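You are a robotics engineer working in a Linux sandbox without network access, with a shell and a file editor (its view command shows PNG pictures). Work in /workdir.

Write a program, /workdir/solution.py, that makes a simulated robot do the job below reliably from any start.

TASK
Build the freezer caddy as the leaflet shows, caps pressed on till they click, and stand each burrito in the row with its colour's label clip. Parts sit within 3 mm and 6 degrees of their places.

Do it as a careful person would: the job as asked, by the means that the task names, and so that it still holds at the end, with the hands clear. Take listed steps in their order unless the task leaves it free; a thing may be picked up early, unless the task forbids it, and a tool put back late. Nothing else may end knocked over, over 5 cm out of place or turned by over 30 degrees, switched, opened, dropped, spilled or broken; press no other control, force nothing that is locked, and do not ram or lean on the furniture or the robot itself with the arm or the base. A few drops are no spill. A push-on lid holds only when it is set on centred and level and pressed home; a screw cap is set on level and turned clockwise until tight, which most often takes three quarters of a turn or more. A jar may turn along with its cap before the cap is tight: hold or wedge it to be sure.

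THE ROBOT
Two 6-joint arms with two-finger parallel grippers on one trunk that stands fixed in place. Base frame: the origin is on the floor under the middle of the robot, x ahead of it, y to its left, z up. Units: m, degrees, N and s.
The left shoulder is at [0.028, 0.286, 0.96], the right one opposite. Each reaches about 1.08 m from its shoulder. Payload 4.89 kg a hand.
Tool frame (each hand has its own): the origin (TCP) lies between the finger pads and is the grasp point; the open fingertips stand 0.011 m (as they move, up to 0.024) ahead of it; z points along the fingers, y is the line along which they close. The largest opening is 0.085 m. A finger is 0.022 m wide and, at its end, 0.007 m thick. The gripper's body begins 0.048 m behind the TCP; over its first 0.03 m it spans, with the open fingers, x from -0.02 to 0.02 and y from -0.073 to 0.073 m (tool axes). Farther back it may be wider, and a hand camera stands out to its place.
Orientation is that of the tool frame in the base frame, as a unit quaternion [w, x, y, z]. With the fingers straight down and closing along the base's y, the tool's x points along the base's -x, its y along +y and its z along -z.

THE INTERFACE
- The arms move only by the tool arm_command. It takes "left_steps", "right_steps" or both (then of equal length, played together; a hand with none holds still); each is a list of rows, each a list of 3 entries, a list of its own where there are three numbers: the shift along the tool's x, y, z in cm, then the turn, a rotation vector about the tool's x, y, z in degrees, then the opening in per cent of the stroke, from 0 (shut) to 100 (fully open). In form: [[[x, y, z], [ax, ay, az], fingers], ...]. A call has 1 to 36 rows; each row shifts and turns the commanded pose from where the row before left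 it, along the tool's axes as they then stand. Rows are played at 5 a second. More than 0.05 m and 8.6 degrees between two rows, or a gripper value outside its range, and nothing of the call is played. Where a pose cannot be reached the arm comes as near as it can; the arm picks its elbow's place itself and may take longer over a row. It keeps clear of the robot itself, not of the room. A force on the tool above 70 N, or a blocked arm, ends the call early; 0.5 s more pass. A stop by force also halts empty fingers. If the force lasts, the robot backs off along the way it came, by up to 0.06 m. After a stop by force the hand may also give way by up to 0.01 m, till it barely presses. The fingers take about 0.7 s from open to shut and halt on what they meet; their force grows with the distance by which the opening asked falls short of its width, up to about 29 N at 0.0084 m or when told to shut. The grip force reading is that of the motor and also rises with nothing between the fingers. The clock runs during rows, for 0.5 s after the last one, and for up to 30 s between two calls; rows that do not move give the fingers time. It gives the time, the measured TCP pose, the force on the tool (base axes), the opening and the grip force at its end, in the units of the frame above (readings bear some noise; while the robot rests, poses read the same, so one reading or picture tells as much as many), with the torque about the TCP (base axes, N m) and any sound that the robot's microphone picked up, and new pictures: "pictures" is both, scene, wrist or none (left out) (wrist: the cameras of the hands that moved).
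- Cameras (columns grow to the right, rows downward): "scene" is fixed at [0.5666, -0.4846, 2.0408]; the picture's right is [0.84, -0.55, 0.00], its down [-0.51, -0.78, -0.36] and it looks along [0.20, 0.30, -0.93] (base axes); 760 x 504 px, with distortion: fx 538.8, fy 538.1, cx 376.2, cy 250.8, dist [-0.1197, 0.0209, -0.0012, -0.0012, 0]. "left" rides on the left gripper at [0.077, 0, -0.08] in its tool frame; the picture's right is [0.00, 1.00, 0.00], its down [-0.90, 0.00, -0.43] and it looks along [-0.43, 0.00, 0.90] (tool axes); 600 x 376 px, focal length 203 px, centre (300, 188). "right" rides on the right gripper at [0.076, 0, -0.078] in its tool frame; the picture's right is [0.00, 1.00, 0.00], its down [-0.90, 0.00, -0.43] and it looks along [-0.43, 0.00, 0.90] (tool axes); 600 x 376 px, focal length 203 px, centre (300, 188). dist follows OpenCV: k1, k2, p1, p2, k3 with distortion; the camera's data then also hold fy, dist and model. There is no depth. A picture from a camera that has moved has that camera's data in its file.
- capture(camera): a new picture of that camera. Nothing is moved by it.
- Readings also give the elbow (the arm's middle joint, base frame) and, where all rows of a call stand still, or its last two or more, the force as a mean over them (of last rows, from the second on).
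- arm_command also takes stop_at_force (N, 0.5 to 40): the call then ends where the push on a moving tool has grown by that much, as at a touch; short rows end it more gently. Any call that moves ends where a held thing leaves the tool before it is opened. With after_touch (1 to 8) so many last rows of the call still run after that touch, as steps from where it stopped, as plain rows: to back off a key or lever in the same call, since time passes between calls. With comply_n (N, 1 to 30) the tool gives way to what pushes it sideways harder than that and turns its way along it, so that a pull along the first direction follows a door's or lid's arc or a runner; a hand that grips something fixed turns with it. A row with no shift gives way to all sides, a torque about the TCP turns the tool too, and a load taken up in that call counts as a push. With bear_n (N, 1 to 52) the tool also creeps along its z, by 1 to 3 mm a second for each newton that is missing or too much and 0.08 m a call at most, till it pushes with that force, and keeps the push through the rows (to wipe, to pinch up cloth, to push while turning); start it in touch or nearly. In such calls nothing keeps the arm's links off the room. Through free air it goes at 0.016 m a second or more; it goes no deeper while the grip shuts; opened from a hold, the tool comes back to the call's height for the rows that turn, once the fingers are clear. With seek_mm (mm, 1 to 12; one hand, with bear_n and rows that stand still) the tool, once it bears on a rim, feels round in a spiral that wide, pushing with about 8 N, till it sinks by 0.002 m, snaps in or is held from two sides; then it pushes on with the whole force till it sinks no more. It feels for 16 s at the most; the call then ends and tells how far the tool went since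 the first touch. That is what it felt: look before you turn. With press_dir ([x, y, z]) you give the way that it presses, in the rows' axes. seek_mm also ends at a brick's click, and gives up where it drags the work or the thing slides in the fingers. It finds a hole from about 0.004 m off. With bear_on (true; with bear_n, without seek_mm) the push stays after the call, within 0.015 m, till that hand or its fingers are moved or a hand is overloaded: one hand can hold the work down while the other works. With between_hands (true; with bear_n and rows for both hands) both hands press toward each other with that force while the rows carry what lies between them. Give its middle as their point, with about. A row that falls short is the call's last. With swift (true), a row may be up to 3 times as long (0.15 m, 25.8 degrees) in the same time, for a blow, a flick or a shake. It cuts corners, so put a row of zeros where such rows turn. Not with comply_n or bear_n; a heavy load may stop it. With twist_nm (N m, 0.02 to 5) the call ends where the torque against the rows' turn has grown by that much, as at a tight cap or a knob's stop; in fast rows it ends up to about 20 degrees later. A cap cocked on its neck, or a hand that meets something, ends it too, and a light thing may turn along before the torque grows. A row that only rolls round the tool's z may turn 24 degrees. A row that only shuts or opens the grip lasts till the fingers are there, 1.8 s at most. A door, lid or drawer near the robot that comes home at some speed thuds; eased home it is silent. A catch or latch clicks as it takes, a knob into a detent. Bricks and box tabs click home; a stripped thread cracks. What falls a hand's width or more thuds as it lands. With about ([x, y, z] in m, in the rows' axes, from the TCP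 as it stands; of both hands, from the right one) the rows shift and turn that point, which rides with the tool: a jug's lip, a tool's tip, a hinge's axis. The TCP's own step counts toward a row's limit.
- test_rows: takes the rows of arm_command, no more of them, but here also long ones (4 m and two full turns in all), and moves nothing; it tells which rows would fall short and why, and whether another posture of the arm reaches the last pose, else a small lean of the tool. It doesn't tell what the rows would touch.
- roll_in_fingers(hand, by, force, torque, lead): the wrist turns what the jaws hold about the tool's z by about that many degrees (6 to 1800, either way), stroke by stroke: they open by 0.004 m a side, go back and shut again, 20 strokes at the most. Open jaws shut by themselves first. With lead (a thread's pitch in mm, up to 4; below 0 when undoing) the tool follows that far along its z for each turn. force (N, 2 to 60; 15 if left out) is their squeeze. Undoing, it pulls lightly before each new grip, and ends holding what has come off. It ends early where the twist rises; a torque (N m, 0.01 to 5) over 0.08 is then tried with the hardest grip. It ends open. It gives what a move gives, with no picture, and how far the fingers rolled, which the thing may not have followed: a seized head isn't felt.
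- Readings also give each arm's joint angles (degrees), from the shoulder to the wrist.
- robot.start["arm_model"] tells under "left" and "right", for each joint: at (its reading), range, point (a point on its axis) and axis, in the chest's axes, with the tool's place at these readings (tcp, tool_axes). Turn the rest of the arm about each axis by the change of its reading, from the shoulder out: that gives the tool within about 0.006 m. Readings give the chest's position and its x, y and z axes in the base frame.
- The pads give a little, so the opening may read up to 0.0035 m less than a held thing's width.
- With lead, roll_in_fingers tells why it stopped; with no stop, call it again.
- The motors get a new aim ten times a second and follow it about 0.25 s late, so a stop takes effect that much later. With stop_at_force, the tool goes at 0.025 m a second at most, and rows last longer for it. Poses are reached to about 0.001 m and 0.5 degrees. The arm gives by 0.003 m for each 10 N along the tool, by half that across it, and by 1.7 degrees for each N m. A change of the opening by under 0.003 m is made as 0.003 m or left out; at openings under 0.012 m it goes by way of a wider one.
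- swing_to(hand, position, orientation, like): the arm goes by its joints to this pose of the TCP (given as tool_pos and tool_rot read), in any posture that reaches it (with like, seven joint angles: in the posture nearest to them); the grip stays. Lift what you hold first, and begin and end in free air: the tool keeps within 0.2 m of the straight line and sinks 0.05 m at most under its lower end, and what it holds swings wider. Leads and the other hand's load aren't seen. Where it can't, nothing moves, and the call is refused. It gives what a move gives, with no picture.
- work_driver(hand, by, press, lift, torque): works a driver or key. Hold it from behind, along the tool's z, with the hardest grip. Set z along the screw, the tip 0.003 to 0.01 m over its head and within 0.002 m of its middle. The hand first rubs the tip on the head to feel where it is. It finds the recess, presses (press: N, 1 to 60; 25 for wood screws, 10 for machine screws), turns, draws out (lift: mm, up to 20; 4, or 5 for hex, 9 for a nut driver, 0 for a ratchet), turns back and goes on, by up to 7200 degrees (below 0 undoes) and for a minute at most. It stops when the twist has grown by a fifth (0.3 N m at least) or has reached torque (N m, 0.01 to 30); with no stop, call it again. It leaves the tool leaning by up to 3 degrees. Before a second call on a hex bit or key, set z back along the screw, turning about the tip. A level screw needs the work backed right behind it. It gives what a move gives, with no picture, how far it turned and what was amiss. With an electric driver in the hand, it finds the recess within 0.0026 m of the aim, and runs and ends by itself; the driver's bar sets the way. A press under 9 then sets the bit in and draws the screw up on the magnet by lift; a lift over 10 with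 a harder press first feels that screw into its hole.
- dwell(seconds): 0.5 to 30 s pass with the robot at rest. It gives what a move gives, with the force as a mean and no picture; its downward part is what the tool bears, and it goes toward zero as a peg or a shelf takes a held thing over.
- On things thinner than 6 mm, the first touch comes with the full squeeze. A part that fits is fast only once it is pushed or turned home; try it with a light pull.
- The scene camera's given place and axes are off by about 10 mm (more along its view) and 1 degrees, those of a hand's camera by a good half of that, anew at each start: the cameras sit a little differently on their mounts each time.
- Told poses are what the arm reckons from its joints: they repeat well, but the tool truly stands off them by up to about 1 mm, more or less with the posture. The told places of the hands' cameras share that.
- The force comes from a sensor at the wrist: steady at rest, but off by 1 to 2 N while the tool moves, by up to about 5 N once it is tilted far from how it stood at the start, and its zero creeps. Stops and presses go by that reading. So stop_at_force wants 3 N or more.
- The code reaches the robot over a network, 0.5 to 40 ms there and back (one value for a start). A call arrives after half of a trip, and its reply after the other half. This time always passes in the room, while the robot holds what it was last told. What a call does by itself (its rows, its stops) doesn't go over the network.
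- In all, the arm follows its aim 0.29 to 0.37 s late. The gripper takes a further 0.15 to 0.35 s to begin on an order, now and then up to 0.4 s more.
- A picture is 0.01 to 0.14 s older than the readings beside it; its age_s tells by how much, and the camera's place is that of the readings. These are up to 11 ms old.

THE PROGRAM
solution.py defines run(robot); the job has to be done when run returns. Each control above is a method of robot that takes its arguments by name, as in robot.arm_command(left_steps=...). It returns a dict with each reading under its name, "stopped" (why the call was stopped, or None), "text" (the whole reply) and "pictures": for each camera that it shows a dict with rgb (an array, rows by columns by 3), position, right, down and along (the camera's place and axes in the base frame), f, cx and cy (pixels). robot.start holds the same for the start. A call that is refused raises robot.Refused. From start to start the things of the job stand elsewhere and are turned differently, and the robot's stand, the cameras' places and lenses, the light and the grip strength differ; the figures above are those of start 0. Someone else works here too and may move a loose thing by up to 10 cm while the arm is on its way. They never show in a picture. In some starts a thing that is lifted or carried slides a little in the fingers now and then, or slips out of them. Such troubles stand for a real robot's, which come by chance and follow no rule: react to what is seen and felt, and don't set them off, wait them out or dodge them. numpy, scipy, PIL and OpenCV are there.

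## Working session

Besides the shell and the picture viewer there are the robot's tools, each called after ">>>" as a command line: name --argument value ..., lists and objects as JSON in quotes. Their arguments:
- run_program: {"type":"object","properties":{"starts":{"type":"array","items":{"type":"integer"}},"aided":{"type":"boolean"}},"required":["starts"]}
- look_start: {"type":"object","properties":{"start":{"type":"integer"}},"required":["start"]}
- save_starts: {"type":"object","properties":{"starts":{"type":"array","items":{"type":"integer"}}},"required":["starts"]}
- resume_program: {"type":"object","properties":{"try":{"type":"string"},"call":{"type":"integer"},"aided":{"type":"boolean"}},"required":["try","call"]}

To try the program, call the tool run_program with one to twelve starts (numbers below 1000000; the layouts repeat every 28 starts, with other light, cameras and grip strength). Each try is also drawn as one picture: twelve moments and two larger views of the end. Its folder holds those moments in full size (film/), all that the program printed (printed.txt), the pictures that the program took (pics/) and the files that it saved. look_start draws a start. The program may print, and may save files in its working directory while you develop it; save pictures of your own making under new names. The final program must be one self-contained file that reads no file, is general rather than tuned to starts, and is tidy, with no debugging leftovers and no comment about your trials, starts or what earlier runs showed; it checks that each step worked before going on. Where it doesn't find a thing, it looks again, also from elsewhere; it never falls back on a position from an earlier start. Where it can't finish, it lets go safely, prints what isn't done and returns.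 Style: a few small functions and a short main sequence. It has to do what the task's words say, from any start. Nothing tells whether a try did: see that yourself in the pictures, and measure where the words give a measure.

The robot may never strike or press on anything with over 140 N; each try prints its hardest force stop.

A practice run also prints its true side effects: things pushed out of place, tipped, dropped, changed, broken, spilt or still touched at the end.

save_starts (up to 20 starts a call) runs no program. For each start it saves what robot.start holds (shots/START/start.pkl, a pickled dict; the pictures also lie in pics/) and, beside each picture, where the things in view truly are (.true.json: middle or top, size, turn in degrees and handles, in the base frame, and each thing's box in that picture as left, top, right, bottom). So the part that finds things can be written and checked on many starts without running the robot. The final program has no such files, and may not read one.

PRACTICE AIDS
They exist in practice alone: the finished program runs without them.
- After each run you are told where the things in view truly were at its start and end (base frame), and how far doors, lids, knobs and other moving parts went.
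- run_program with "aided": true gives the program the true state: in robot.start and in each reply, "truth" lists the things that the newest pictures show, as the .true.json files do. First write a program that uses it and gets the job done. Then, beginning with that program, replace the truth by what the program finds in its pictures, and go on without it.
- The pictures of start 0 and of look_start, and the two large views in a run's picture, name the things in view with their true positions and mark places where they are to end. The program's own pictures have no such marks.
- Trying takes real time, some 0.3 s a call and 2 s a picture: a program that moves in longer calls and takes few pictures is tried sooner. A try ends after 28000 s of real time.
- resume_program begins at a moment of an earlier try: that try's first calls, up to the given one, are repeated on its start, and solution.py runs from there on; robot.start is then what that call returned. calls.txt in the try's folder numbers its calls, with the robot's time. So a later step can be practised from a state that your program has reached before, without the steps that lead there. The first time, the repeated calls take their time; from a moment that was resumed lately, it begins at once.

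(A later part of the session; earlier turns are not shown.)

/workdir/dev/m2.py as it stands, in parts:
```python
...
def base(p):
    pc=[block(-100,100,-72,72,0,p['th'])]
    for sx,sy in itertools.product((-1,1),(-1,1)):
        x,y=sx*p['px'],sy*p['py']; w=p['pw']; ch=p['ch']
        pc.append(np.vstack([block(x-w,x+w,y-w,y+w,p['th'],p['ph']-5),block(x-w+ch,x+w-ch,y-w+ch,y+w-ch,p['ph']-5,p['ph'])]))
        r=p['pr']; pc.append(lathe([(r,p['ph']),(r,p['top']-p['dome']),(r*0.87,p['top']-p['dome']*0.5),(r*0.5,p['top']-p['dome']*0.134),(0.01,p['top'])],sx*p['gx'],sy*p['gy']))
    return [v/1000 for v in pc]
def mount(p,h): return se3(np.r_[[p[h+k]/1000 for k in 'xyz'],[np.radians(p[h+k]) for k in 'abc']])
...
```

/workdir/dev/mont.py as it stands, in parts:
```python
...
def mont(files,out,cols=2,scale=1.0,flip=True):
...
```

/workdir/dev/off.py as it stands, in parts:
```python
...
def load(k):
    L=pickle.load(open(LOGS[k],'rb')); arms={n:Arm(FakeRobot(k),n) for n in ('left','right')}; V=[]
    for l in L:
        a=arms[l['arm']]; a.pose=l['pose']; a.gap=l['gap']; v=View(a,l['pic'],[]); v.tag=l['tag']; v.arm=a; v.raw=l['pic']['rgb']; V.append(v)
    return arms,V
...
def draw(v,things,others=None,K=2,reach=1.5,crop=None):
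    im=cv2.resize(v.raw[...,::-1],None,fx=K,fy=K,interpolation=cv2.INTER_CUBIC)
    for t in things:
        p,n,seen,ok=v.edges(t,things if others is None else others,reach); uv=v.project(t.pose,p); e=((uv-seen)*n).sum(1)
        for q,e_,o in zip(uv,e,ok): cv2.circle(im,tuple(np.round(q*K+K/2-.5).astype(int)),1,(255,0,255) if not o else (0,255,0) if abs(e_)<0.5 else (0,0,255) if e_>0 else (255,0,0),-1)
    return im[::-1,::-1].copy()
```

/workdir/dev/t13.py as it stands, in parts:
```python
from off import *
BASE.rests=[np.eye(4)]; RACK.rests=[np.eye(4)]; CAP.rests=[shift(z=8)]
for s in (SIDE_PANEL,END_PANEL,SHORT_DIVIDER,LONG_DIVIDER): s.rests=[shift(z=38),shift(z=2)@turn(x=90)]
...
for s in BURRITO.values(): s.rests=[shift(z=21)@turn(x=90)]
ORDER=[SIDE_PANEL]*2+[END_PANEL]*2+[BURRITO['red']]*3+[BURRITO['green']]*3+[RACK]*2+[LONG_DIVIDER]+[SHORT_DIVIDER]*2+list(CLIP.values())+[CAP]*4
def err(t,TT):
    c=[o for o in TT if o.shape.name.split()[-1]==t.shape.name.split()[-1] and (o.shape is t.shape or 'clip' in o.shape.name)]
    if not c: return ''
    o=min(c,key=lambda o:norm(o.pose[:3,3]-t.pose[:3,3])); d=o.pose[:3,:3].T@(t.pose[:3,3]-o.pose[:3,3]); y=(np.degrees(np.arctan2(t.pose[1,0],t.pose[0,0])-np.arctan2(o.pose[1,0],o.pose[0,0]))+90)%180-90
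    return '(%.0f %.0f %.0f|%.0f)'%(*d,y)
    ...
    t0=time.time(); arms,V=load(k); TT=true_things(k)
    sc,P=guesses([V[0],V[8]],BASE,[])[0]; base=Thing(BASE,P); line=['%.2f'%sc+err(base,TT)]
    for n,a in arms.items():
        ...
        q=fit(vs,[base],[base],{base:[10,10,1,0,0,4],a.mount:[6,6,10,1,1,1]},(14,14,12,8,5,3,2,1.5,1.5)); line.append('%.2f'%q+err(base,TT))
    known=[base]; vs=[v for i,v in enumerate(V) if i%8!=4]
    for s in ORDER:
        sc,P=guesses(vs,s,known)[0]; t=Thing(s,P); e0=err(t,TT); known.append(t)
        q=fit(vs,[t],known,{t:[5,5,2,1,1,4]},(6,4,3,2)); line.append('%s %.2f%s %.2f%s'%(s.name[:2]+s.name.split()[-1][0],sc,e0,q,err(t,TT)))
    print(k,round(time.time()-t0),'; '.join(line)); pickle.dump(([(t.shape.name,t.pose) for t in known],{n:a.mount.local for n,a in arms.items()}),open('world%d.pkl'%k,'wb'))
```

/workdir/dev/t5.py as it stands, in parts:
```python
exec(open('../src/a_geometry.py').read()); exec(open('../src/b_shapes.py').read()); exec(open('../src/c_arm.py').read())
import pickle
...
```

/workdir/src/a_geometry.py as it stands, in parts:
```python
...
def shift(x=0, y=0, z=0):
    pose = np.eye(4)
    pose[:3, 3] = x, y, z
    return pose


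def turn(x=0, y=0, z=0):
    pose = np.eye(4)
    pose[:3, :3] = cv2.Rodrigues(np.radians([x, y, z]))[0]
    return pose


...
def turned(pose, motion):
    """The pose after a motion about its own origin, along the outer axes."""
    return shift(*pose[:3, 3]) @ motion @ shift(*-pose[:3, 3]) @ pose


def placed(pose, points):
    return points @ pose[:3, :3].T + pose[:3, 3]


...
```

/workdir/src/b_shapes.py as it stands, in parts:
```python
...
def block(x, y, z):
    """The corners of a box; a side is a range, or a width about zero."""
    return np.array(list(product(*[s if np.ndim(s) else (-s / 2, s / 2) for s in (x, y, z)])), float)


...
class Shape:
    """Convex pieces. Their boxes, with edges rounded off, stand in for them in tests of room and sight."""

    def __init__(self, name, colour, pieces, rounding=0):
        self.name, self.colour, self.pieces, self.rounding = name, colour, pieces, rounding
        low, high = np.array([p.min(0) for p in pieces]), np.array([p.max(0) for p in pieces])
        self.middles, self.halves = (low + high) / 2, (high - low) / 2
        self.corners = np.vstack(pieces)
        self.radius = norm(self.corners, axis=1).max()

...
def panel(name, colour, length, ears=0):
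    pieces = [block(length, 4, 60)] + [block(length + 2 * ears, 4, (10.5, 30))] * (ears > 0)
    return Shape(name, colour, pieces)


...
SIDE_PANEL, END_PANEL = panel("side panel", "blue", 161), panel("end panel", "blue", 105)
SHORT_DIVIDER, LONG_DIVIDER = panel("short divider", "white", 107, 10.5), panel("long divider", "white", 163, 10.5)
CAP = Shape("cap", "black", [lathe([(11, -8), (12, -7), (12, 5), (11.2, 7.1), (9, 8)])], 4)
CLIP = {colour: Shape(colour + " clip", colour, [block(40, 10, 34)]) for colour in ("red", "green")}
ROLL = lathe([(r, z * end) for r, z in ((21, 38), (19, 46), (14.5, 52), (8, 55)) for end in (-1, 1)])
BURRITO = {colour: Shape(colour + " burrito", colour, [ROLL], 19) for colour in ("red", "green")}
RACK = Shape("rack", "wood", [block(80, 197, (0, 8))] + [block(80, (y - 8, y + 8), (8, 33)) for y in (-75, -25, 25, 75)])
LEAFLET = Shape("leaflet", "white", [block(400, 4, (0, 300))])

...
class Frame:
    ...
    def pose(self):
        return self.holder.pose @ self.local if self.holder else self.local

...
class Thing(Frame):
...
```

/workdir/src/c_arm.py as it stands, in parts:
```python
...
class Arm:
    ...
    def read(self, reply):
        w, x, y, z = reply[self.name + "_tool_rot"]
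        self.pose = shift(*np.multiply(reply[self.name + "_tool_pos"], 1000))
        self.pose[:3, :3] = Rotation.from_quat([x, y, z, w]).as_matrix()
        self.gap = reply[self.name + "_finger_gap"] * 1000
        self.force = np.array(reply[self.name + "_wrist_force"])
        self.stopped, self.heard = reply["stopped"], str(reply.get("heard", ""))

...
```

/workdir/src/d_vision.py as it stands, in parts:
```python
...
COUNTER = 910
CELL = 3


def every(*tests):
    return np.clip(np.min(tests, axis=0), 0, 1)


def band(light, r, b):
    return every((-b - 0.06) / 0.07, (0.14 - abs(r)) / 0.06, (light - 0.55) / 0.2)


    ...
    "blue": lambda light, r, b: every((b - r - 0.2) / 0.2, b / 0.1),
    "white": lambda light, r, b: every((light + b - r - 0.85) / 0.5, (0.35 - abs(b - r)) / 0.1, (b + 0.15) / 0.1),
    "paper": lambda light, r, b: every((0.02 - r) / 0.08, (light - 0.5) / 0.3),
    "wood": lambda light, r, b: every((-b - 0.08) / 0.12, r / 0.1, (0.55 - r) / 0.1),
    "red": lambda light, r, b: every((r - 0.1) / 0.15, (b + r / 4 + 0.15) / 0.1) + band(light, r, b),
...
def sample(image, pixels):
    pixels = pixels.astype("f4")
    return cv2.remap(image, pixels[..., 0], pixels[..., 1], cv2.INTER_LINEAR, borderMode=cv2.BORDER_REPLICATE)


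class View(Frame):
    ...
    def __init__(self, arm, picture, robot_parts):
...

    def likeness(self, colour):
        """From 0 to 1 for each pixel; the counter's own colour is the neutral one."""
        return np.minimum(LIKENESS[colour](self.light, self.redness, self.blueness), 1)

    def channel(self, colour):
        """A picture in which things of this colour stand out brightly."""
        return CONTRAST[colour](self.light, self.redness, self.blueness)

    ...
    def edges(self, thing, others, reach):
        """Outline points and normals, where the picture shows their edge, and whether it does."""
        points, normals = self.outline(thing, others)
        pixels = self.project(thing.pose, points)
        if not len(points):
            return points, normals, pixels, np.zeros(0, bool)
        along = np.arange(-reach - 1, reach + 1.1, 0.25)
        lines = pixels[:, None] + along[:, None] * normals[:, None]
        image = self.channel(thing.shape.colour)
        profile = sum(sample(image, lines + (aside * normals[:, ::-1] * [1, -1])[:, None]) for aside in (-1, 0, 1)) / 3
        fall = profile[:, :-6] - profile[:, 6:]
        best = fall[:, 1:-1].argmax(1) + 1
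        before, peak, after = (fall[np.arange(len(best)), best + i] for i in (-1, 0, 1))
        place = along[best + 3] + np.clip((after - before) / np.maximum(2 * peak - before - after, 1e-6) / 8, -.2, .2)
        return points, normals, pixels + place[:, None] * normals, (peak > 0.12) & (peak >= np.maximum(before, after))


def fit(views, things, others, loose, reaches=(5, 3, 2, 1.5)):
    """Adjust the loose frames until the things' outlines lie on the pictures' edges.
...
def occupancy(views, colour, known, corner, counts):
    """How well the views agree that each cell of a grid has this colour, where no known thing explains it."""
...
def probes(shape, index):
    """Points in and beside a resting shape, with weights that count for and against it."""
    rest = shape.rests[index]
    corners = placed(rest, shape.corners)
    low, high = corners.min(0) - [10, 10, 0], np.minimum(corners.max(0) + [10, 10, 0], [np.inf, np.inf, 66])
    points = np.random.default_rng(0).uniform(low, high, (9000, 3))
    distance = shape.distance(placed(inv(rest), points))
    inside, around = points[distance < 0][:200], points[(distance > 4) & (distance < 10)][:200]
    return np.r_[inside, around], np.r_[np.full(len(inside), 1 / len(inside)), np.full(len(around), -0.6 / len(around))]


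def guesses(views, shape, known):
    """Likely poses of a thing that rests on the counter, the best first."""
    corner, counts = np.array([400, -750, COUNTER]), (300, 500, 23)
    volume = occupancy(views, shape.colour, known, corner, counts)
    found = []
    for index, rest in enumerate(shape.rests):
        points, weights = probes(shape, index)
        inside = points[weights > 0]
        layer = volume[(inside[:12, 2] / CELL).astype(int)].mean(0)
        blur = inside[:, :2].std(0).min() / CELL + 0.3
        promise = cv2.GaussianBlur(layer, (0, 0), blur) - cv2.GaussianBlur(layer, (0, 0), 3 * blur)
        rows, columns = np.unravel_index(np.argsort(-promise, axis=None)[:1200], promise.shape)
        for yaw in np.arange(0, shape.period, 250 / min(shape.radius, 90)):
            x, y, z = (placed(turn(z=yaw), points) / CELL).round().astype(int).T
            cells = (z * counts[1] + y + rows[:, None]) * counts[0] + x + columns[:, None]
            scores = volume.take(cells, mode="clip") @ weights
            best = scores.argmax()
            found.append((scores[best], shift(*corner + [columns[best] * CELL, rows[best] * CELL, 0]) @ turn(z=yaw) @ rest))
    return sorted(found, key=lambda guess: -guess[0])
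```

View /workdir/v/a.png

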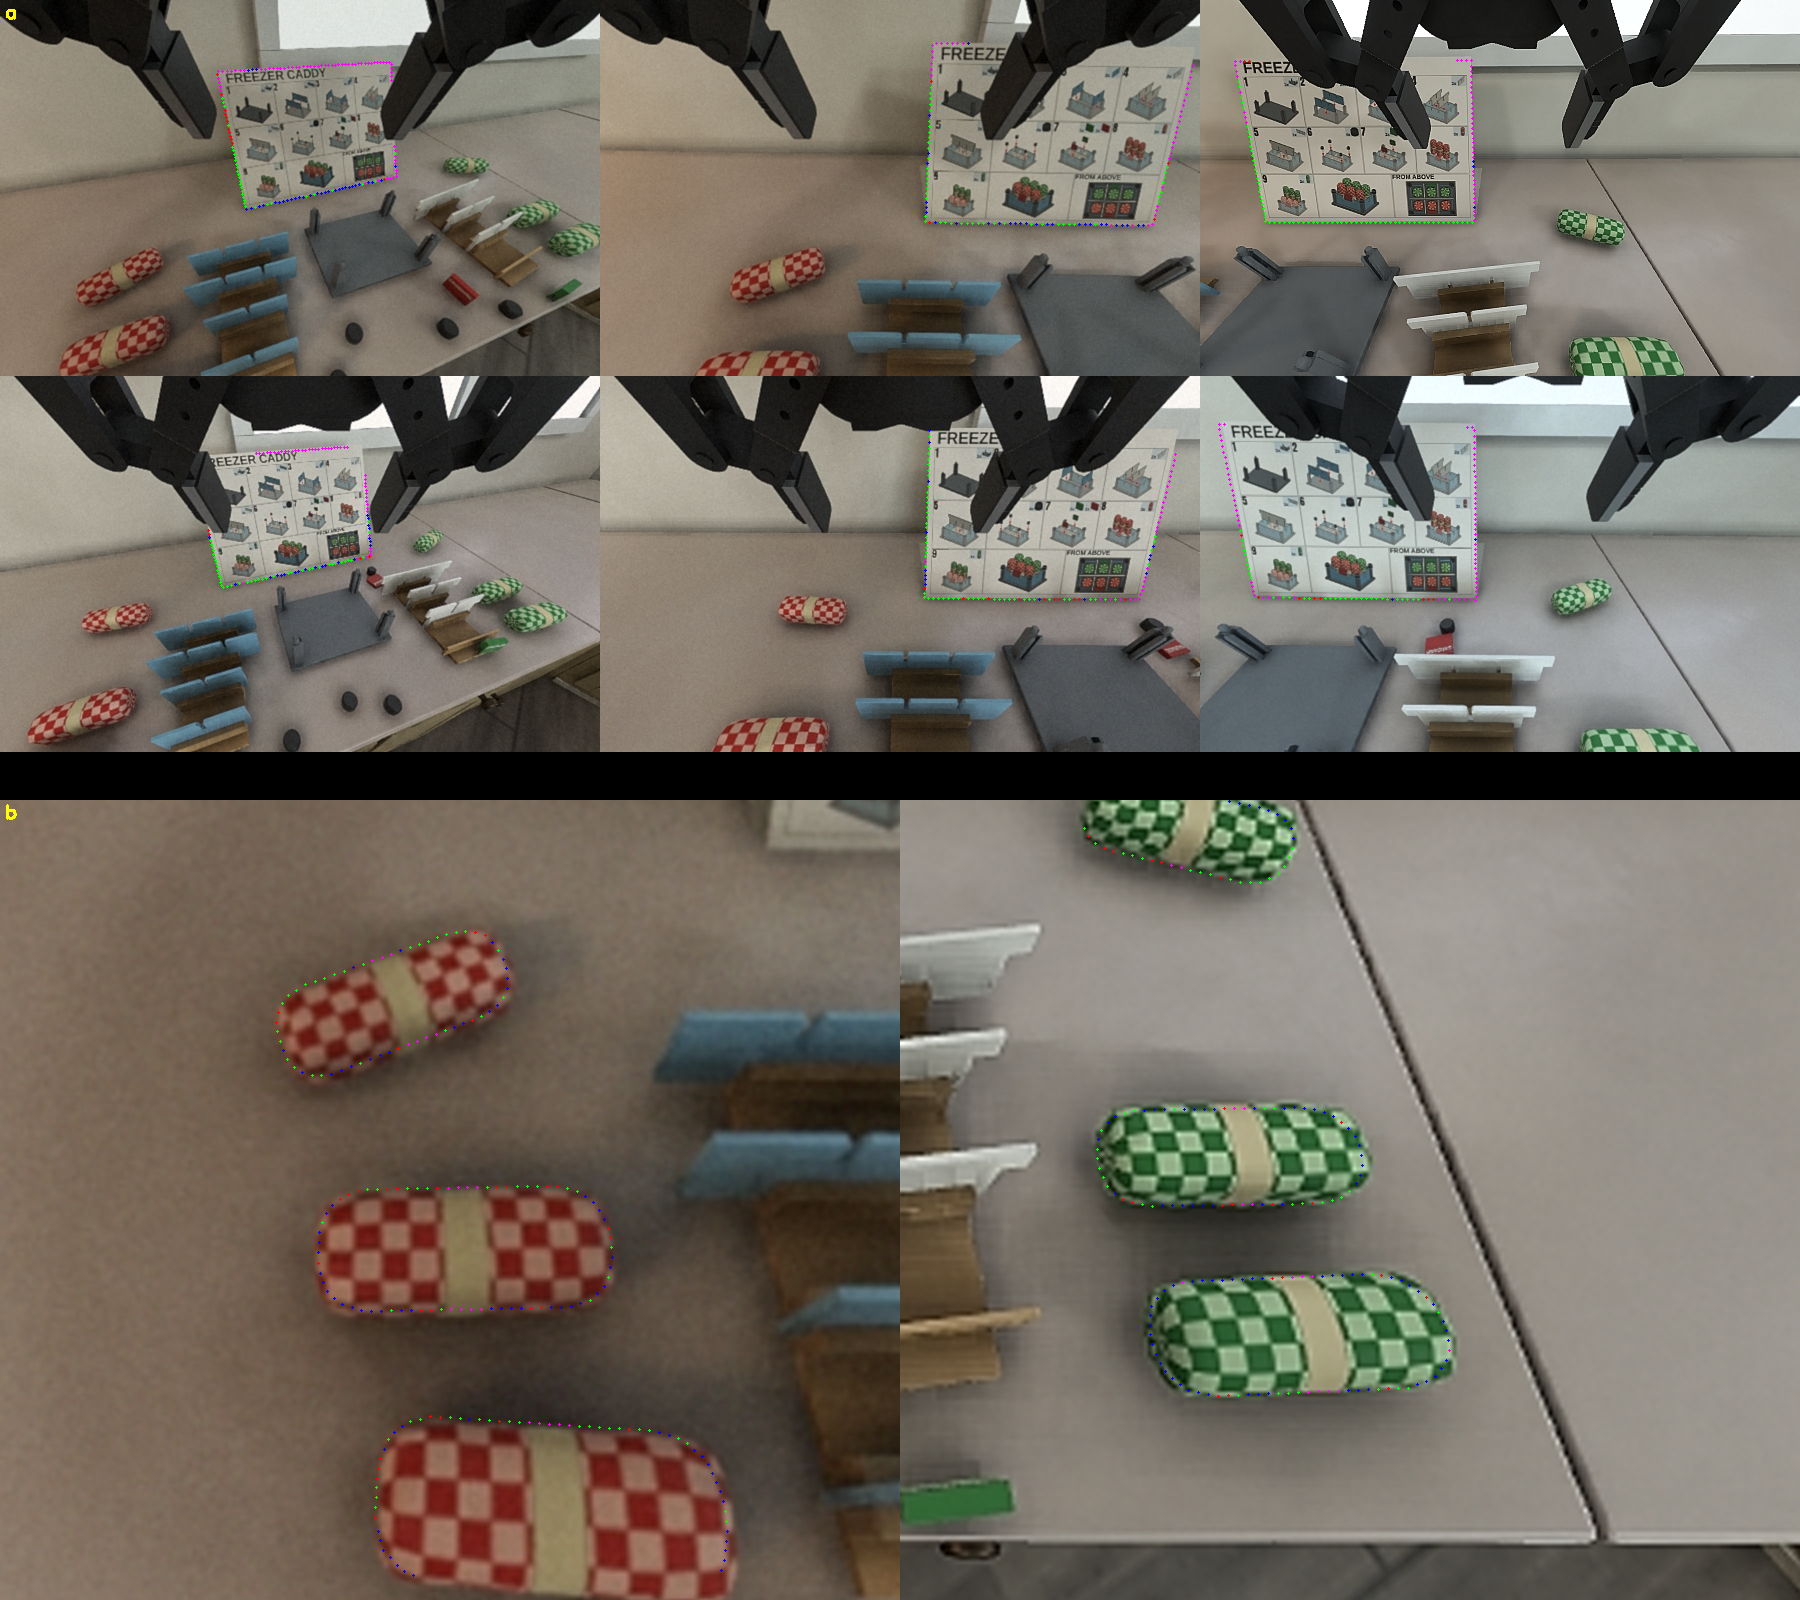

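```bash
cd /workdir && python3 - <<'E'
s=open('src/d_vision.py').read()
s=s.replace("np.arange(0, shape.period, 250 / min(shape.radius, 90))","np.arange(0, 180, 250 / shape.radius)")
s=s.replace('''    "paper": lambda light, r, b: every((0.02 - r) / 0.08, (light - 0.5) / 0.3),\n''','')
open('src/d_vision.py','w').write(s)
s=open('src/b_shapes.py').read()
s=s.replace('''def __init__(self, name, colour, pieces, rounding=0):
        self.name, self.colour, self.pieces, self.rounding = name, colour, pieces, rounding
''','''def __init__(self, name, colour, pieces, rounding=0, rests=(np.eye(4),)):
        self.name, self.colour, self.pieces, self.rounding, self.rests = name, colour, pieces, rounding, rests
''')
s=s.replace("return Shape(name, colour, pieces)\n","return Shape(name, colour, pieces, rests=[shift(z=38), shift(z=2) @ turn(x=90)])\n")
s=s.replace("(9, 8)])], 4)","(9, 8)])], 4, [shift(z=8)])")
s=s.replace('''CLIP = {colour: Shape(colour + " clip", colour, [block(40, 10, 34)]) for colour in ("red", "green")}''','''CLIP = {colour: Shape(colour + " clip", colour, [block(40, 10, 34)], 0, [shift(z=17), shift(z=25), shift(z=5) @ turn(x=90)])
        for colour in ("red", "green")}''')
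s=s.replace("colour, [ROLL], 19)","colour, [ROLL], 19, [shift(z=21) @ turn(x=90)])")
s=s.replace('''Shape("leaflet", "white", [block(400, 4, (0, 300))])''','''Shape("leaflet", "paper", [block(420, 2, (0, 297))])''')
open('src/b_shapes.py','w').write(s)
s=open('dev/t13.py').read()
a=s.index('BASE.rests'); b=s.index('ORDER=')
s=s[:a]+s[b:]
s=s.replace("ORDER=[SIDE_PANEL]*2+[END_PANEL]*2+[BURRITO['red']]*3+[BURRITO['green']]*3+[RACK]*2+","ORDER=[RACK]*2+[SIDE_PANEL]*2+[END_PANEL]*2+[BURRITO['red']]*3+[BURRITO['green']]*3+")
s=s.replace("known=[base];","base.local=turned(base.local,turn(z=180)) if base.local[0,1]<0 else base.local; known=[base,Thing(LEAFLET,base.pose@shift(0,171)@turn(x=-30))];")
s=s.replace("line.append('%s %.2f%s %.2f%s'%(s.name[:2]+s.name.split()[-1][0],sc,e0,q,err(t,TT)))","line.append('%s %.0f/%.0f%s'%(s.name[:2]+s.name.split()[-1][0],sc*100,q*100,err(t,TT)))")
open('dev/t13.py','w').write(s)
E
cd dev; export OMP_NUM_THREADS=1; (python3 t13.py 22 0 9 14 15 3 > o1.txt & python3 t13.py 11 18 19 23 26 > o2.txt; wait); cat o1.txt o2.txt
```

```text
22 25 0.49(-1 -2 0|-1); 0.72(0 1 -2|-0); 0.70(0 1 -1|-0); rar 47/40; rar 44/41; sip 50/79(0 -1 1|-0); sip 45/88(-0 1 -0|-0); enp 58/91(-1 1 -0|0); enp 52/86(1 0 2|0); reb 68/50(-1 1 2|-0); reb 66/54(-0 1 1|1); reb 62/50(-1 0 1|1); grb 78/50(0 0 1|-0); grb 77/66(0 -1 0|3); grb 74/58(-1 -0 -0|-1); lod 46/25(-359 222 -36|-51); shd 54/91(-1 -0 0|-0); shd 47/0(-182 260 -36|-87); rec 60/26(-141 -42 3|-86); grc 72/85(0 -0 -1|0); cac 81/99; cac 80/100; cac 78/100; cac 68/67
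0 23 0.47(3 6 0|1); 0.74(-0 1 -1|-1); 0.78(-0 1 2|-0); rar 50/36; rar 46/38; sip 54/82(-0 -0 2|-0); sip 48/83(0 0 2|-0); enp 54/5(-7 -8 -36|-83); enp 45/62(-0 1 1|-1); reb 67/58(2 1 2|1); reb 62/55(1 2 1|-0); reb 58/49(-2 2 1|3); grb 81/55(0 3 1|2); grb 73/53(-1 2 -0|-1); grb 65/52(0 2 -1|2); lod 45/0(-276 266 -36|71); shd 46/0(-109 285 -36|59); shd 48/0(-145 367 -36|66); rec 80/79(-1 0 0|0); grc 76/67(2 -0 3|-1); cac 80/91; cac 79/93; cac 75/87; cac 75/95
9 24 0.48(-1 1 0|3); 0.76(-0 -0 -2|-0); 0.70(1 -0 -1|-1); rar 43/43; rar 43/32; sip 51/71(-0 1 -1|0); sip 47/81(-1 1 -3|-0); enp 56/5(-6 -9 -36|89); enp 44/79(-0 -1 1|-0); reb 65/51(-1 -0 2|-1); reb 64/56(0 -1 -1|1); reb 57/49(2 -1 -0|3); grb 80/63(-0 -0 1|1); grb 78/70(2 -1 -1|2); grb 72/55(0 -1 -1|-1); lod 46/33(344 -251 -37|-8); shd 46/0(-146 278 -36|85); shd 44/0(-211 377 -36|-42); rec 74/83(0 -0 0|1); grc 80/71(-1 1 -1|-2); cac 79/96; cac 78/98; cac 78/100; cac 68/54
14 25 0.48(2 0 0|1); 0.67(1 -0 -2|-0); 0.78(1 1 -1|-0); rar 48/40; rar 40/29; sip 47/12(15 2 -28|-25); sip 41/13(-12 3 -29|-23); enp 55/77(1 -0 1|0); enp 48/78(1 0 -0|0); reb 67/54(-0 -0 3|-1); reb 59/38(-2 0 -0|-3); reb 56/54(-5 2 2|1); grb 76/47(-1 0 1|0); grb 70/52(1 0 -0|0); grb 70/59(4 1 -1|1); lod 48/0(-239 319 -36|-54); shd 50/44(-197 251 -34|-83); shd 47/0(-358 383 -36|-30); rec 77/65(1 -0 1|1); grc 73/60(-0 2 -1|-1); cac 80/94; cac 80/92; cac 79/88; cac 79/88
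15 25 0.46(-12 8 0|-1); 0.78(-0 1 -2|-0); 0.66(-2 1 -0|0); rar 47/36; rar 47/37; sip 49/79(-1 -1 1|-0); sip 47/85(-0 -1 1|0); enp 55/83(-1 0 -1|-0); enp 51/82(-0 -1 3|0); reb 70/52(-2 2 3|-0); reb 64/60(1 0 2|-0); reb 63/56(-1 2 1|1); grb 79/60(0 2 3|1); grb 79/55(2 1 -0|1); grb 75/52(-2 1 2|-1); lod 48/12(383 -189 -40|0); shd 49/0(-187 259 -36|-80); shd 48/42(-374 342 -37|-19); rec 86/83(1 -0 0|-0); grc 73/59(-2 1 -0|0); cac 81/97; cac 80/89; cac 78/91; cac 76/95
3 19 0.47(1 -3 0|-1); 0.68(-0 0 -2|-0); 0.68(-2 2 2|0); rar 49/29; rar 43/31; sip 49/79(-0 -0 1|-0); sip 44/74(0 -0 -0|-0); enp 58/66(1 -1 7|-0); enp 53/75(-0 -0 1|0); reb 70/46(-1 2 1|-1); reb 69/52(-1 4 2|-0); reb 67/45(-2 3 1|0); grb 75/43(3 0 1|2); grb 74/44(-3 2 0|1); grb 63/36(-0 -0 2|4); lod 52/9(509 -188 -37|0); shd 52/16(355 -85 -43|0); shd 47/0(-364 545 -36|79); rec 77/62(0 -0 1|1); grc 61/52(-0 -1 2|-4); cac 78/95; cac 78/54; cac 78/87; cac 77/93
11 27 0.45(-3 -7 0|-7); 0.77(-0 1 -1|-0); 0.64(0 0 -0|-0); rar 41/30; rar 44/43; sip 50/0(-9 -36 -36|-85); sip 46/84(0 0 1|0); enp 48/91(-1 -0 1|0); enp 46/84(28 101 -0|-0); reb 65/58(-0 0 2|0); reb 61/53(1 0 -1|2); reb 57/57(-0 1 -0|-2); grb 80/81(0 -0 -0|2); grb 79/58(1 1 -1|1); grb 74/67(-1 -0 -0|-0); lod 46/0(-192 230 -36|-72); shd 51/91(-0 1 -0|-0); shd 45/0(-360 318 -36|69); rec 83/84(-0 0 0|-1); grc 75/88(-0 0 1|-2); cac 82/98; cac 80/98; cac 80/99; cac 72/100
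18 25 0.40(5 -1 0|-2); 0.77(-1 0 -1|0); 0.71(-0 -0 -2|0); rar 49/43; rar 48/41; sip 50/5(-8 -21 -36|90); sip 44/86(-0 0 0|-0); enp 42/85(28 100 -0|0); enp 42/86(0 0 2|-0); reb 68/60(0 -0 0|0); reb 62/47(0 1 1|-0); reb 62/49(1 -2 2|-2); grb 74/59(-1 0 -1|1); grb 72/62(1 -1 -0|-0); grb 63/53(0 -1 -1|2); lod 41/31(369 -192 -36|-0); shd 42/4(-393 382 -36|-44); shd 39/19(3 -2 -32|68); rec 84/89(-0 0 -1|1); grc 78/90(1 0 1|-1); cac 79/100; cac 78/100; cac 76/100; cac 75/99
19 25 0.49(-2 8 0|-1); 0.70(-0 0 -1|-0); 0.79(0 1 -2|-0); rar 37/14; rar 45/37; sip 49/10(-9 -23 -36|88); sip 45/70(-0 0 -0|0); enp 45/67(0 -1 -2|-0); enp 44/74(-0 1 -2|-0); reb 70/47(0 1 2|0); reb 64/44(1 -1 -0|1); reb 59/47(-3 1 2|1); grb 76/49(0 -1 1|-0); grb 71/61(0 0 -0|-1); grb 64/63(2 1 0|3); lod 44/0(-173 271 -36|-23); shd 46/0(-158 413 -36|72); shd 45/83(1 -0 -0|-0); rec 81/96(0 -1 -1|-1); grc 78/76(1 1 -0|0); cac 78/97; cac 77/97; cac 77/96; cac 77/91
23 23 0.49(-3 -1 0|-1); 0.70(-1 1 -3|-0); 0.69(0 0 -2|-0); rar 50/37; rar 46/36; sip 54/78(-0 -1 0|0); sip 48/82(-1 0 -0|-0); enp 59/82(-1 1 -1|0); enp 55/80(0 -0 2|0); reb 67/60(-1 0 1|1); reb 65/55(0 0 1|0); reb 60/53(-2 1 -0|3); grb 76/49(-1 -2 1|1); grb 74/53(1 -1 1|1); grb 73/49(1 -1 1|-2); lod 44/20(-365 272 -37|-59); shd 53/82(-1 -1 -0|-1); shd 46/17(-348 218 -4|-53); rec 86/83(-0 -0 1|-1); grc 63/67(-2 -1 -3|-1); cac 81/84; cac 81/91; cac 80/92; cac 78/91
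26 21 0.49(-1 0 0|-1); 0.69(-1 1 -1|-1); 0.70(-1 -0 -1|-0); rar 49/35; rar 48/37; sip 48/64(-1 1 1|-1); sip 44/71(-0 0 -1|-1); enp 57/61(-0 -1 4|-1); enp 49/52(-1 1 1|-1); reb 65/53(1 1 0|-1); reb 63/43(1 1 1|-1); reb 57/59(-3 3 2|1); grb 80/59(-0 0 -1|0); grb 80/59(1 1 2|-1); grb 78/64(2 1 3|3); lod 42/20(-144 223 -36|58); shd 50/0(-203 509 -36|58); shd 48/0(-178 352 -36|72); rec 79/76(3 0 1|-2); grc 79/70(0 -1 4|0); cac 81/98; cac 80/96; cac 78/87; cac 65/67
```

```bash
cd /workdir && python3 - <<'E'
s=open('src/d_vision.py').read()
a=s.index('def guesses')
s=s[:a]+'''def guesses(views, shape, known):
    """For each way in which a shape can rest, where on the counter it fits the colours best."""
    corner, counts = np.array([400, -750, COUNTER]), (300, 500, 23)
    volume = occupancy(views, shape.colour, known, corner, counts)
    for index, rest in enumerate(shape.rests):
        points, weights = probes(shape, index)
        inside = points[weights > 0]
        layer = volume[(inside[:12, 2] / CELL).astype(int)].mean(0)
        blur = inside[:, :2].std(0).min() / CELL + 0.3
        promise = cv2.GaussianBlur(layer, (0, 0), blur) - cv2.GaussianBlur(layer, (0, 0), 3 * blur)
        rows, columns = np.unravel_index(np.argsort(-promise, axis=None)[:1200], promise.shape)
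        found = []
        for yaw in np.arange(0, 180, 250 / shape.radius):
            x, y, z = (placed(turn(z=yaw), points) / CELL).round().astype(int).T
            cells = (z * counts[1] + y + rows[:, None]) * counts[0] + x + columns[:, None]
            scores = volume.take(cells, mode="clip") @ weights
            found.append((scores.max(), columns[scores.argmax()], rows[scores.argmax()], yaw))
        score, column, row, yaw = max(found)
        yield score, shift(*corner + [column * CELL, row * CELL, 0]) @ turn(z=yaw) @ rest
'''
s=s.replace("-0.6 / len(around)","-0.8 / len(around)")
open('src/d_vision.py','w').write(s)
s=open('dev/t13.py').read()
s=s.replace("sc,P=guesses([V[0],V[8]],BASE,[])[0]","sc,P=next(guesses([V[0],V[8]],BASE,[]))")
a=s.index("        sc,P=guesses(vs,s"); b=s.index("    print(k,round")
s=s[:a]+'''        c=[]
        for sc,P in guesses(vs,s,known):
            t=Thing(s,P); c.append((fit(vs,[t],known,{t:[5,5,2,1,1,4]},(6,4,3,2)),sc,t))
        q,sc,t=max(c,key=lambda c:c[0]*c[1]); known.append(t)
        line.append('%s %s%s'%(s.name[:2]+s.name.split()[-1][0],','.join('%.0f/%.0f'%(sc*100,q*100) for q,sc,_ in c),err(t,TT)))
'''+s[b:]
open('dev/t13.py','w').write(s)
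E
cd dev; export OMP_NUM_THREADS=1; (python3 t13.py 22 0 9 14 15 3 > o1.txt & python3 t13.py 11 18 19 23 26 > o2.txt; wait); cat o1.txt o2.txt | sed 's/-0\b/0/g; s/reb.*lod/lod/'
```

```text
22 23 0.39(-1 -2 0|-1); 0.72(0 1 -2|0); 0.70(0 1 -1|0); rar 44/40; rar 40/41; sip 43/79,41/6(0 -1 1|0); sip 38/48,34/16(27 -100 1|0); enp 48/86,41/7(1 0 2|0); enp 35/81,33/13(28 99 1|1); lod 39/67,41/5(27 -100 0|0); shd 36/18,42/25(-178 255 -36|-88); shd 33/23,41/0(-351 227 6|-57); rec 54/19,56/25,53/38(-1 1 -2|76); grc 65/82,67/85,60/0(0 0 -1|0); cac 81/99; cac 80/100; cac 78/100; cac 61/67
0 23 0.38(3 6 0|1); 0.74(0 1 -1|-1); 0.78(0 1 2|0); rar 44/36; rar 43/38; sip 47/82,41/0(0 0 2|0); sip 40/82,38/27(0 0 2|0); enp 48/57,51/5(0 1 2|-1); enp 42/71,46/9(0 0 4|0); lod 33/68,39/0(29 -99 1|1); shd 32/0,41/0(-157 415 0|70); shd 40/0,41/0(-152 389 0|66); rec 76/79,70/79,58/37(-1 0 0|0); grc 74/67,74/68,54/5(1 0 4|-1); cac 80/91; cac 79/93; cac 74/87; cac 74/95
9 23 0.38(-1 1 0|3); 0.76(0 0 -2|0); 0.70(1 0 -1|-1); rar 39/43; rar 41/32; sip 42/71,42/11(0 1 -1|0); sip 38/81,36/24(-1 1 -3|0); enp 48/76,53/5(0 -1 1|0); enp 47/80,44/14(0 1 -1|0); lod 28/44,41/33(344 -251 -37|-8); shd 34/24,41/0(-115 255 -3|84); shd 36/21,45/0(-131 252 3|89); rec 72/83,70/82,58/0(0 0 0|1); grc 76/71,71/71,57/0(-1 1 -1|-2); cac 79/96; cac 78/98; cac 77/100; cac 66/98
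14 26 0.38(2 0 0|1); 0.67(1 0 -2|0); 0.78(1 1 -1|0); rar 45/40; rar 32/38; sip 39/80,42/12(2 -1 0|0); sip 37/38,34/18(22 -101 1|0); enp 49/83,43/15(0 0 0|0); enp 35/78,34/13(28 99 0|0); lod 36/0,44/49(-181 227 -33|-79); shd 36/83,41/0(0 -2 3|-1); shd 35/0,41/0(-408 501 0|83); rec 57/67,61/66,63/21(0 0 0|0); grc 70/60,63/58,53/0(0 2 -1|-1); cac 80/94; cac 79/92; cac 79/88; cac 78/88
15 24 0.36(-12 8 0|-1); 0.78(0 1 -2|0); 0.66(-2 1 0|0); rar 44/36; rar 42/37; sip 42/79,41/11(-1 -1 1|0); sip 38/85,34/15(0 -1 1|0); enp 50/83,47/15(-1 0 -1|0); enp 46/82,46/8(0 -1 3|0); lod 33/16,42/12(-383 209 2|-48); shd 39/66,43/0(0 0 -1|1); shd 37/16,43/0(-347 243 1|-58); rec 59/39,56/31,85/83(1 0 0|0); grc 72/59,71/57,59/0(-2 1 0|0); cac 81/97; cac 80/89; cac 77/91; cac 76/95
3 19 0.38(-4 1 0|-3); 0.67(0 0 -2|0); 0.68(-2 2 1|0); rar 45/31; rar 39/31; sip 43/79,38/11(0 0 1|0); sip 40/26,32/14(27 -100 2|0); enp 48/75,38/7(0 0 1|0); enp 38/74,31/12(27 99 1|0); lod 33/8,43/8(512 -188 -36|0); shd 38/46,46/16(0 0 2|0); shd 35/0,46/16(355 -85 -43|0); rec 73/61,72/65,49/15(0 0 1|0); grc 55/0,56/33,54/35(0 13 -7|1); cac 78/94; cac 78/86; cac 76/54; cac 76/93
11 23 0.35(-11 -2 0|-1); 0.77(0 1 -1|0); 0.64(0 0 0|0); rar 39/30; rar 40/42; sip 41/86,43/0(0 0 1|0); sip 36/89,38/33(-1 0 0|0); enp 50/87,55/0(-1 0 1|0); enp 44/93,45/9(0 1 1|0); lod 36/72,41/0(28 -99 -1|0); shd 34/34,43/79(-184 257 -32|-90); shd 30/18,41/0(-368 247 10|-53); rec 80/83,74/84,58/0(0 0 0|-1); grc 71/89,66/88,57/0(0 0 1|-2); cac 81/98; cac 80/99; cac 80/98; cac 71/100
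18 26 0.32(5 -1 0|-2); 0.77(-1 0 -1|0); 0.71(0 0 -2|0); rar 45/41; rar 44/43; sip 39/85,43/14(0 0 0|0); sip 36/92,37/17(-1 1 -1|0); enp 50/90,49/0(-1 0 1|0); enp 46/86,41/12(0 1 1|0); lod 32/22,35/31(369 -192 -36|0); shd 32/23,36/19(460 -124 0|-1); shd 31/16,36/19(3 -2 -32|66); rec 82/89,79/89,59/0(0 0 -1|1); grc 53/45,58/34,77/90(1 0 1|-1); cac 79/100; cac 78/100; cac 76/100; cac 75/99
19 25 0.39(-2 8 0|-1); 0.70(0 0 -1|0); 0.79(0 1 -2|0); rar 33/34; rar 42/37; sip 38/66,41/7(0 0 0|0); sip 37/32,37/24(27 -100 -1|-1); enp 45/76,44/12(0 1 -2|0); enp 36/72,35/18(28 102 -3|-1); lod 36/0,38/14(-341 220 -35|-47); shd 36/87,48/16(1 0 0|0); shd 35/0,38/0(-407 491 0|83); rec 77/96,67/94,59/38(0 -1 -1|-1); grc 75/76,68/76,54/0(1 1 0|0); cac 78/97; cac 77/96; cac 77/97; cac 77/91
23 27 0.39(-3 2 0|-1); 0.70(-1 1 -3|0); 0.69(0 0 -2|0); rar 45/36; rar 44/36; sip 46/78,42/11(0 -1 0|0); sip 40/82,37/12(-1 0 0|0); enp 54/80,49/15(-1 1 -1|0); enp 51/83,40/3(0 0 2|0); lod 37/64,38/68(-343 219 -33|-45); shd 47/82,40/7(-1 -1 0|-1); shd 36/30,38/69(-177 256 -35|-88); rec 55/5,57/41,85/82(0 0 1|-1); grc 58/66,56/34,59/44(-2 -1 -3|-1); cac 80/83; cac 79/92; cac 79/91; cac 78/90
26 24 0.39(-1 0 0|-1); 0.69(-1 1 -1|-1); 0.70(-1 0 -1|0); rar 45/35; rar 43/37; sip 42/64,40/14(-1 1 1|-1); sip 40/29,32/14(19 -100 2|0); enp 46/52,39/10(-1 1 1|-1); enp 38/74,32/14(27 99 0|0); lod 30/0,38/20(-144 223 -36|58); shd 38/0,46/0(-174 297 0|58); shd 38/0,46/0(-171 334 0|58); rec 76/77,72/76,53/0(3 0 1|-2); grc 74/74,75/70,51/0(-1 -1 0|-1); cac 81/98; cac 80/96; cac 77/87; cac 61/100
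```

```bash
cd /workdir && python3 - <<'E'
s=open('src/d_vision.py').read()
s=s.replace("-0.8 / len(around)","-0.6 / len(around)")
s=s.replace('''every((light + b - r - 0.85) / 0.5, (0.35''','''every((light + b - r - surround(light + b - r)) / 0.3, (0.35''')
s=s.replace('''def band(''','''def surround(image):
    return np.maximum(cv2.medianBlur(np.clip(image * 100, 0, 255).astype("u1"), 121) / np.float32(100), 0.85)


def band(''')
s=s.replace("    def likeness(self","    @lru_cache(400)\n    def likeness(self").replace("    def channel(self","    @lru_cache(400)\n    def channel(self")
s=s.replace('''        return points, normals, pixels + place[:, None] * normals, (peak > 0.12) & (peak >= np.maximum(before, after))
''','''        seen = pixels + place[:, None] * normals
        like = sample(self.likeness(thing.shape.colour), (seen - 1.5 * normals)[None])[0]
        return points, normals, seen, (peak > 0.12) & (peak >= np.maximum(before, after)) & (like > LIKE)
''')
s=s.replace("CELL = 3\n","CELL = 3\nLIKE = 0.25\n")
s=s.replace('''    "wood": lambda light, r, b: every(''','''    "paper": lambda light, r, b: every((light - 0.3) / 0.3),
    "wood": lambda light, r, b: every(''')
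open('src/d_vision.py','w').write(s)
s=open('dev/t13.py').read()
s=s.replace("        for sc,P in guesses(vs,s,known):","""        G=list(guesses(vs,s,known))
        if s.colour in('blue','white'): G+=[(.5,r.pose@shift(0,y,38)) for r in known[2:4] for y in (-75,-25,25,75) if (r.pose[1,3]>base.pose[1,3])==(s.colour=='blue') and all(norm(o.pose[:3,3]-(r.pose@shift(0,y,38))[:3,3])>20 for o in known)]
        for sc,P in G:""")
open('dev/t13.py','w').write(s)
E
cd dev; export OMP_NUM_THREADS=1; (python3 t13.py 22 0 9 14 15 3 > o1.txt & python3 t13.py 11 18 19 23 26 > o2.txt; wait); cat o1.txt o2.txt | sed 's/-0\b/0/g; s/reb.*lod/lod/; s/,50\//,/g; s/; cac.*//'
```

```text
22 24 0.49(-1 -2 0|-1); 0.64(0 1 -1|0); 0.71(0 1 -1|0); rar 47/37; rar 44/38; sip 50/76,46/6,84,76,53,41(0 0 1|0); sip 50/76,47/0,76,53,41(0 -1 1|0); enp 56/78,51/0,79,59(-1 0 1|0); enp 51/78,42/7,79(1 0 2|0); lod 46/58,46/0,85,51,54,2(0 0 1|0); shd 58/81,48/9,80,81,3(-1 0 1|0); shd 45/13,46/0,80,3(0 0 2|0); rec 57/18,60/26,83/75(0 0 -1|1); grc 70/70,72/74,60/0(0 -1 0|0)
0 27 0.47(3 6 0|1); 0.66(0 1 -1|0); 0.77(0 1 2|0); rar 50/36; rar 46/37; sip 53/75,47/0,79,75,37,1(0 0 3|0); sip 49/80,40/0,80,37,1(0 0 2|0); enp 53/57,54/0,68,57(0 0 6|0); enp 53/57,43/5,57(0 2 2|-1); lod 41/56,39/0,78,49,54,0(0 -1 1|0); shd 52/75,44/9,77,77,0(0 0 2|0); shd 34/18,43/0,77,0(0 0 1|0); rec 80/82,75/82,58/40(0 0 1|0); grc 77/67,77/67,58/0(1 0 5|-2)
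9 27 0.48(-1 1 0|3); 0.72(-1 0 -2|0); 0.72(1 0 1|0); rar 42/32; rar 43/21; sip 51/65,48/0,62,65,38,33(0 0 0|0); sip 46/64,39/0,64,38,33(-1 0 -2|0); enp 52/69,56/0,74,70(0 1 0|0); enp 52/68,46/7,69(0 -1 1|0); lod 35/11,41/18,70,49,52,2(1 -1 2|0); shd 43/75,47/0,73,76,5(0 0 1|0); shd 42/19,47/0,73,5(1 0 0|0); rec 74/79,72/78,57/0(0 0 2|2); grc 78/59,74/61,60/0(-1 1 1|-3)
14 29 0.48(2 0 0|1); 0.60(1 0 -1|-1); 0.74(1 1 -1|0); rar 48/36; rar 40/29; sip 46/67,47/11,70,66,35,26(1 0 0|-1); sip 46/66,47/0,65,35,26(1 -1 1|0); enp 55/62,49/9,71,61(0 0 0|0); enp 55/62,36/4,61(1 0 2|0); lod 34/46,43/44,0,0,1,0(-340 211 -33|-37); shd 42/62,34/59,0,0,0,0(0 -2 5|-1); shd 41/26,34/59,0,0,0,0(-181 248 -34|38); rec 69/49,77/50,56/0(1 0 2|1); grc 73/54,66/55,56/0(0 2 -1|0)
15 26 0.46(-12 8 0|-1); 0.75(0 1 -2|0); 0.64(-2 1 0|0); rar 47/32; rar 47/37; sip 49/71,47/10,78,71,39,7(0 -1 2|0); sip 49/72,46/0,70,39,7(-1 -1 0|0); enp 54/69,49/4,66,69(-1 1 -1|0); enp 50/67,46/3,66(0 -1 3|0); lod 42/46,44/1,58,34,26,2(-2 -1 0|-1); shd 51/56,48/0,56,37,2(-2 0 -4|1); shd 42/14,48/0,57,2(-1 -1 -1|-1); rec 65/23,59/27,86/83(0 0 0|-1); grc 72/59,72/56,60/0(-1 1 0|0)
3 21 0.47(1 -3 0|-1); 0.61(0 0 -1|0); 0.68(-2 2 1|0); rar 48/30; rar 44/30; sip 49/71,42/10,72,71,36,32(0 0 0|0); sip 49/70,40/0,70,36,32(0 0 2|0); enp 57/61,38/5,64,55(2 -1 7|0); enp 52/66,38/5,64(-1 0 1|0); lod 38/32,44/19,43,29,17,2(-1 0 4|0); shd 48/41,45/13,44,7,3(1 -1 3|0); shd 49/41,45/13,7,3(0 -1 3|0); rec 77/67,76/66,51/0(0 0 1|1); grc 59/51,62/55,56/33(0 -1 3|-3)
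11 24 0.45(-3 -7 0|-7); 0.73(0 1 -1|0); 0.64(0 0 1|0); rar 41/27; rar 44/37; sip 50/81,7,81,81,48,32(0 0 1|0); sip 45/85,41/0,84,49,32(-1 0 1|0); enp 55/77,57/0,84,72(-1 0 1|0); enp 49/85,46/8,84(0 0 1|0); lod 45/60,42/39,83,47,54,3(1 0 1|1); shd 57/81,46/5,73,81,2(0 0 0|0); shd 43/20,46/5,73,2(-1 0 1|0); rec 83/79,77/81,58/0(-1 1 0|-1); grc 74/84,70/85,61/0(0 0 2|-2)
18 29 0.40(5 -1 0|-2); 0.64(-1 0 -1|0); 0.74(0 0 1|0); rar 49/38; rar 48/35; sip 48/76,49/0,79,76,34,45(-1 0 0|-1); sip 48/78,53/0,77,34,45(0 0 1|0); enp 52/75,53/0,76,75(-1 0 2|0); enp 51/75,41/4,76(0 1 2|0); lod 36/57,32/8,77,46,49,6(1 -1 3|0); shd 44/78,43/0,68,73,5(-1 0 2|-1); shd 39/45,29/8,68,5(-1 -1 2|0); rec 84/84,82/86,60/0(0 0 1|1); grc 56/0,61/35,76/80(1 1 0|-1)
19 27 0.49(-2 8 0|-1); 0.64(0 1 0|0); 0.77(0 1 -1|0); rar 39/27; rar 42/37; sip 48/51,0,55,51,28,37(0 0 0|0); sip 49/58,53/25,57,28,37(0 0 2|0); enp 53/54,55/0,54,53(0 -1 -3|0); enp 50/54,45/7,54(-1 1 -4|0); lod 44/39,47/22,76,48,46,1(0 -1 4|0); shd 47/71,51/7,70,70,7(0 -1 2|-1); shd 47/69,49/8,69,7(0 0 3|0); rec 79/80,72/82,58/0(0 -2 0|-1); grc 76/69,71/71,57/0(0 1 0|0)
23 27 0.49(-3 -1 0|-1); 0.68(-1 1 -2|-1); 0.69(0 1 -1|0); rar 49/34; rar 46/33; sip 54/72,47/7,72,71,40,34(0 -1 1|0); sip 48/72,37/11,72,43,34(-1 0 0|0); enp 57/69,52/0,68,40(-1 1 -1|0); enp 54/71,40/7,40(0 0 3|0); lod 43/50,38/11,80,47,45,1(0 -1 1|0); shd 57/67,49/8,75,67,2(-1 -1 2|-1); shd 44/30,41/1,75,2(0 -1 1|0); rec 60/26,61/33,86/78(0 0 1|-1); grc 63/65,62/26,60/42(-1 -1 -1|-1)
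26 25 0.49(-1 0 0|-1); 0.63(-1 1 -1|-1); 0.73(-1 0 2|0); rar 47/25; rar 47/28; sip 47/52,43/10,52,44,23,25(0 -1 3|1); sip 47/51,40/0,44,23,25(-2 1 2|-1); enp 49/46,38/3,40,41(4 -3 3|0); enp 43/43,38/3,40(-3 -3 2|1); lod 40/37,44/10,52,33,33,3(-2 -2 5|0); shd 50/52,48/0,52,49,2(-2 -1 5|0); shd 38/36,48/0,53,2(-1 -1 2|-1); rec 71/54,75/54,53/0(3 -1 5|-5); grc 75/56,76/53,53/0(0 0 1|0)
```

```bash
cd /workdir/dev && cat > t16.py <<'E'
from t13 import *
SH={s.name:s for s in ORDER+[BASE,LEAFLET]}
def world(k):
    arms,V=load(k); W,M=pickle.load(open('world%d.pkl'%k,'rb'))
    for n,a in arms.items(): a.mount.local=M[n]
    return arms,V,[Thing(SH[n],P) for n,P in W]
if __name__=='__main__':
    ims=[]
    for k,i,x in ((14,13,240),(14,14,0),(3,13,200),(26,5,100)):
        arms,V,W=world(k); ims.append(draw(V[i],W,W,3,2)[330:1080,x*3:x*3+950])
    mont(ims,'../v/a.png',2,1,False)
E
python3 t16.py
```

```text
(no output)
```

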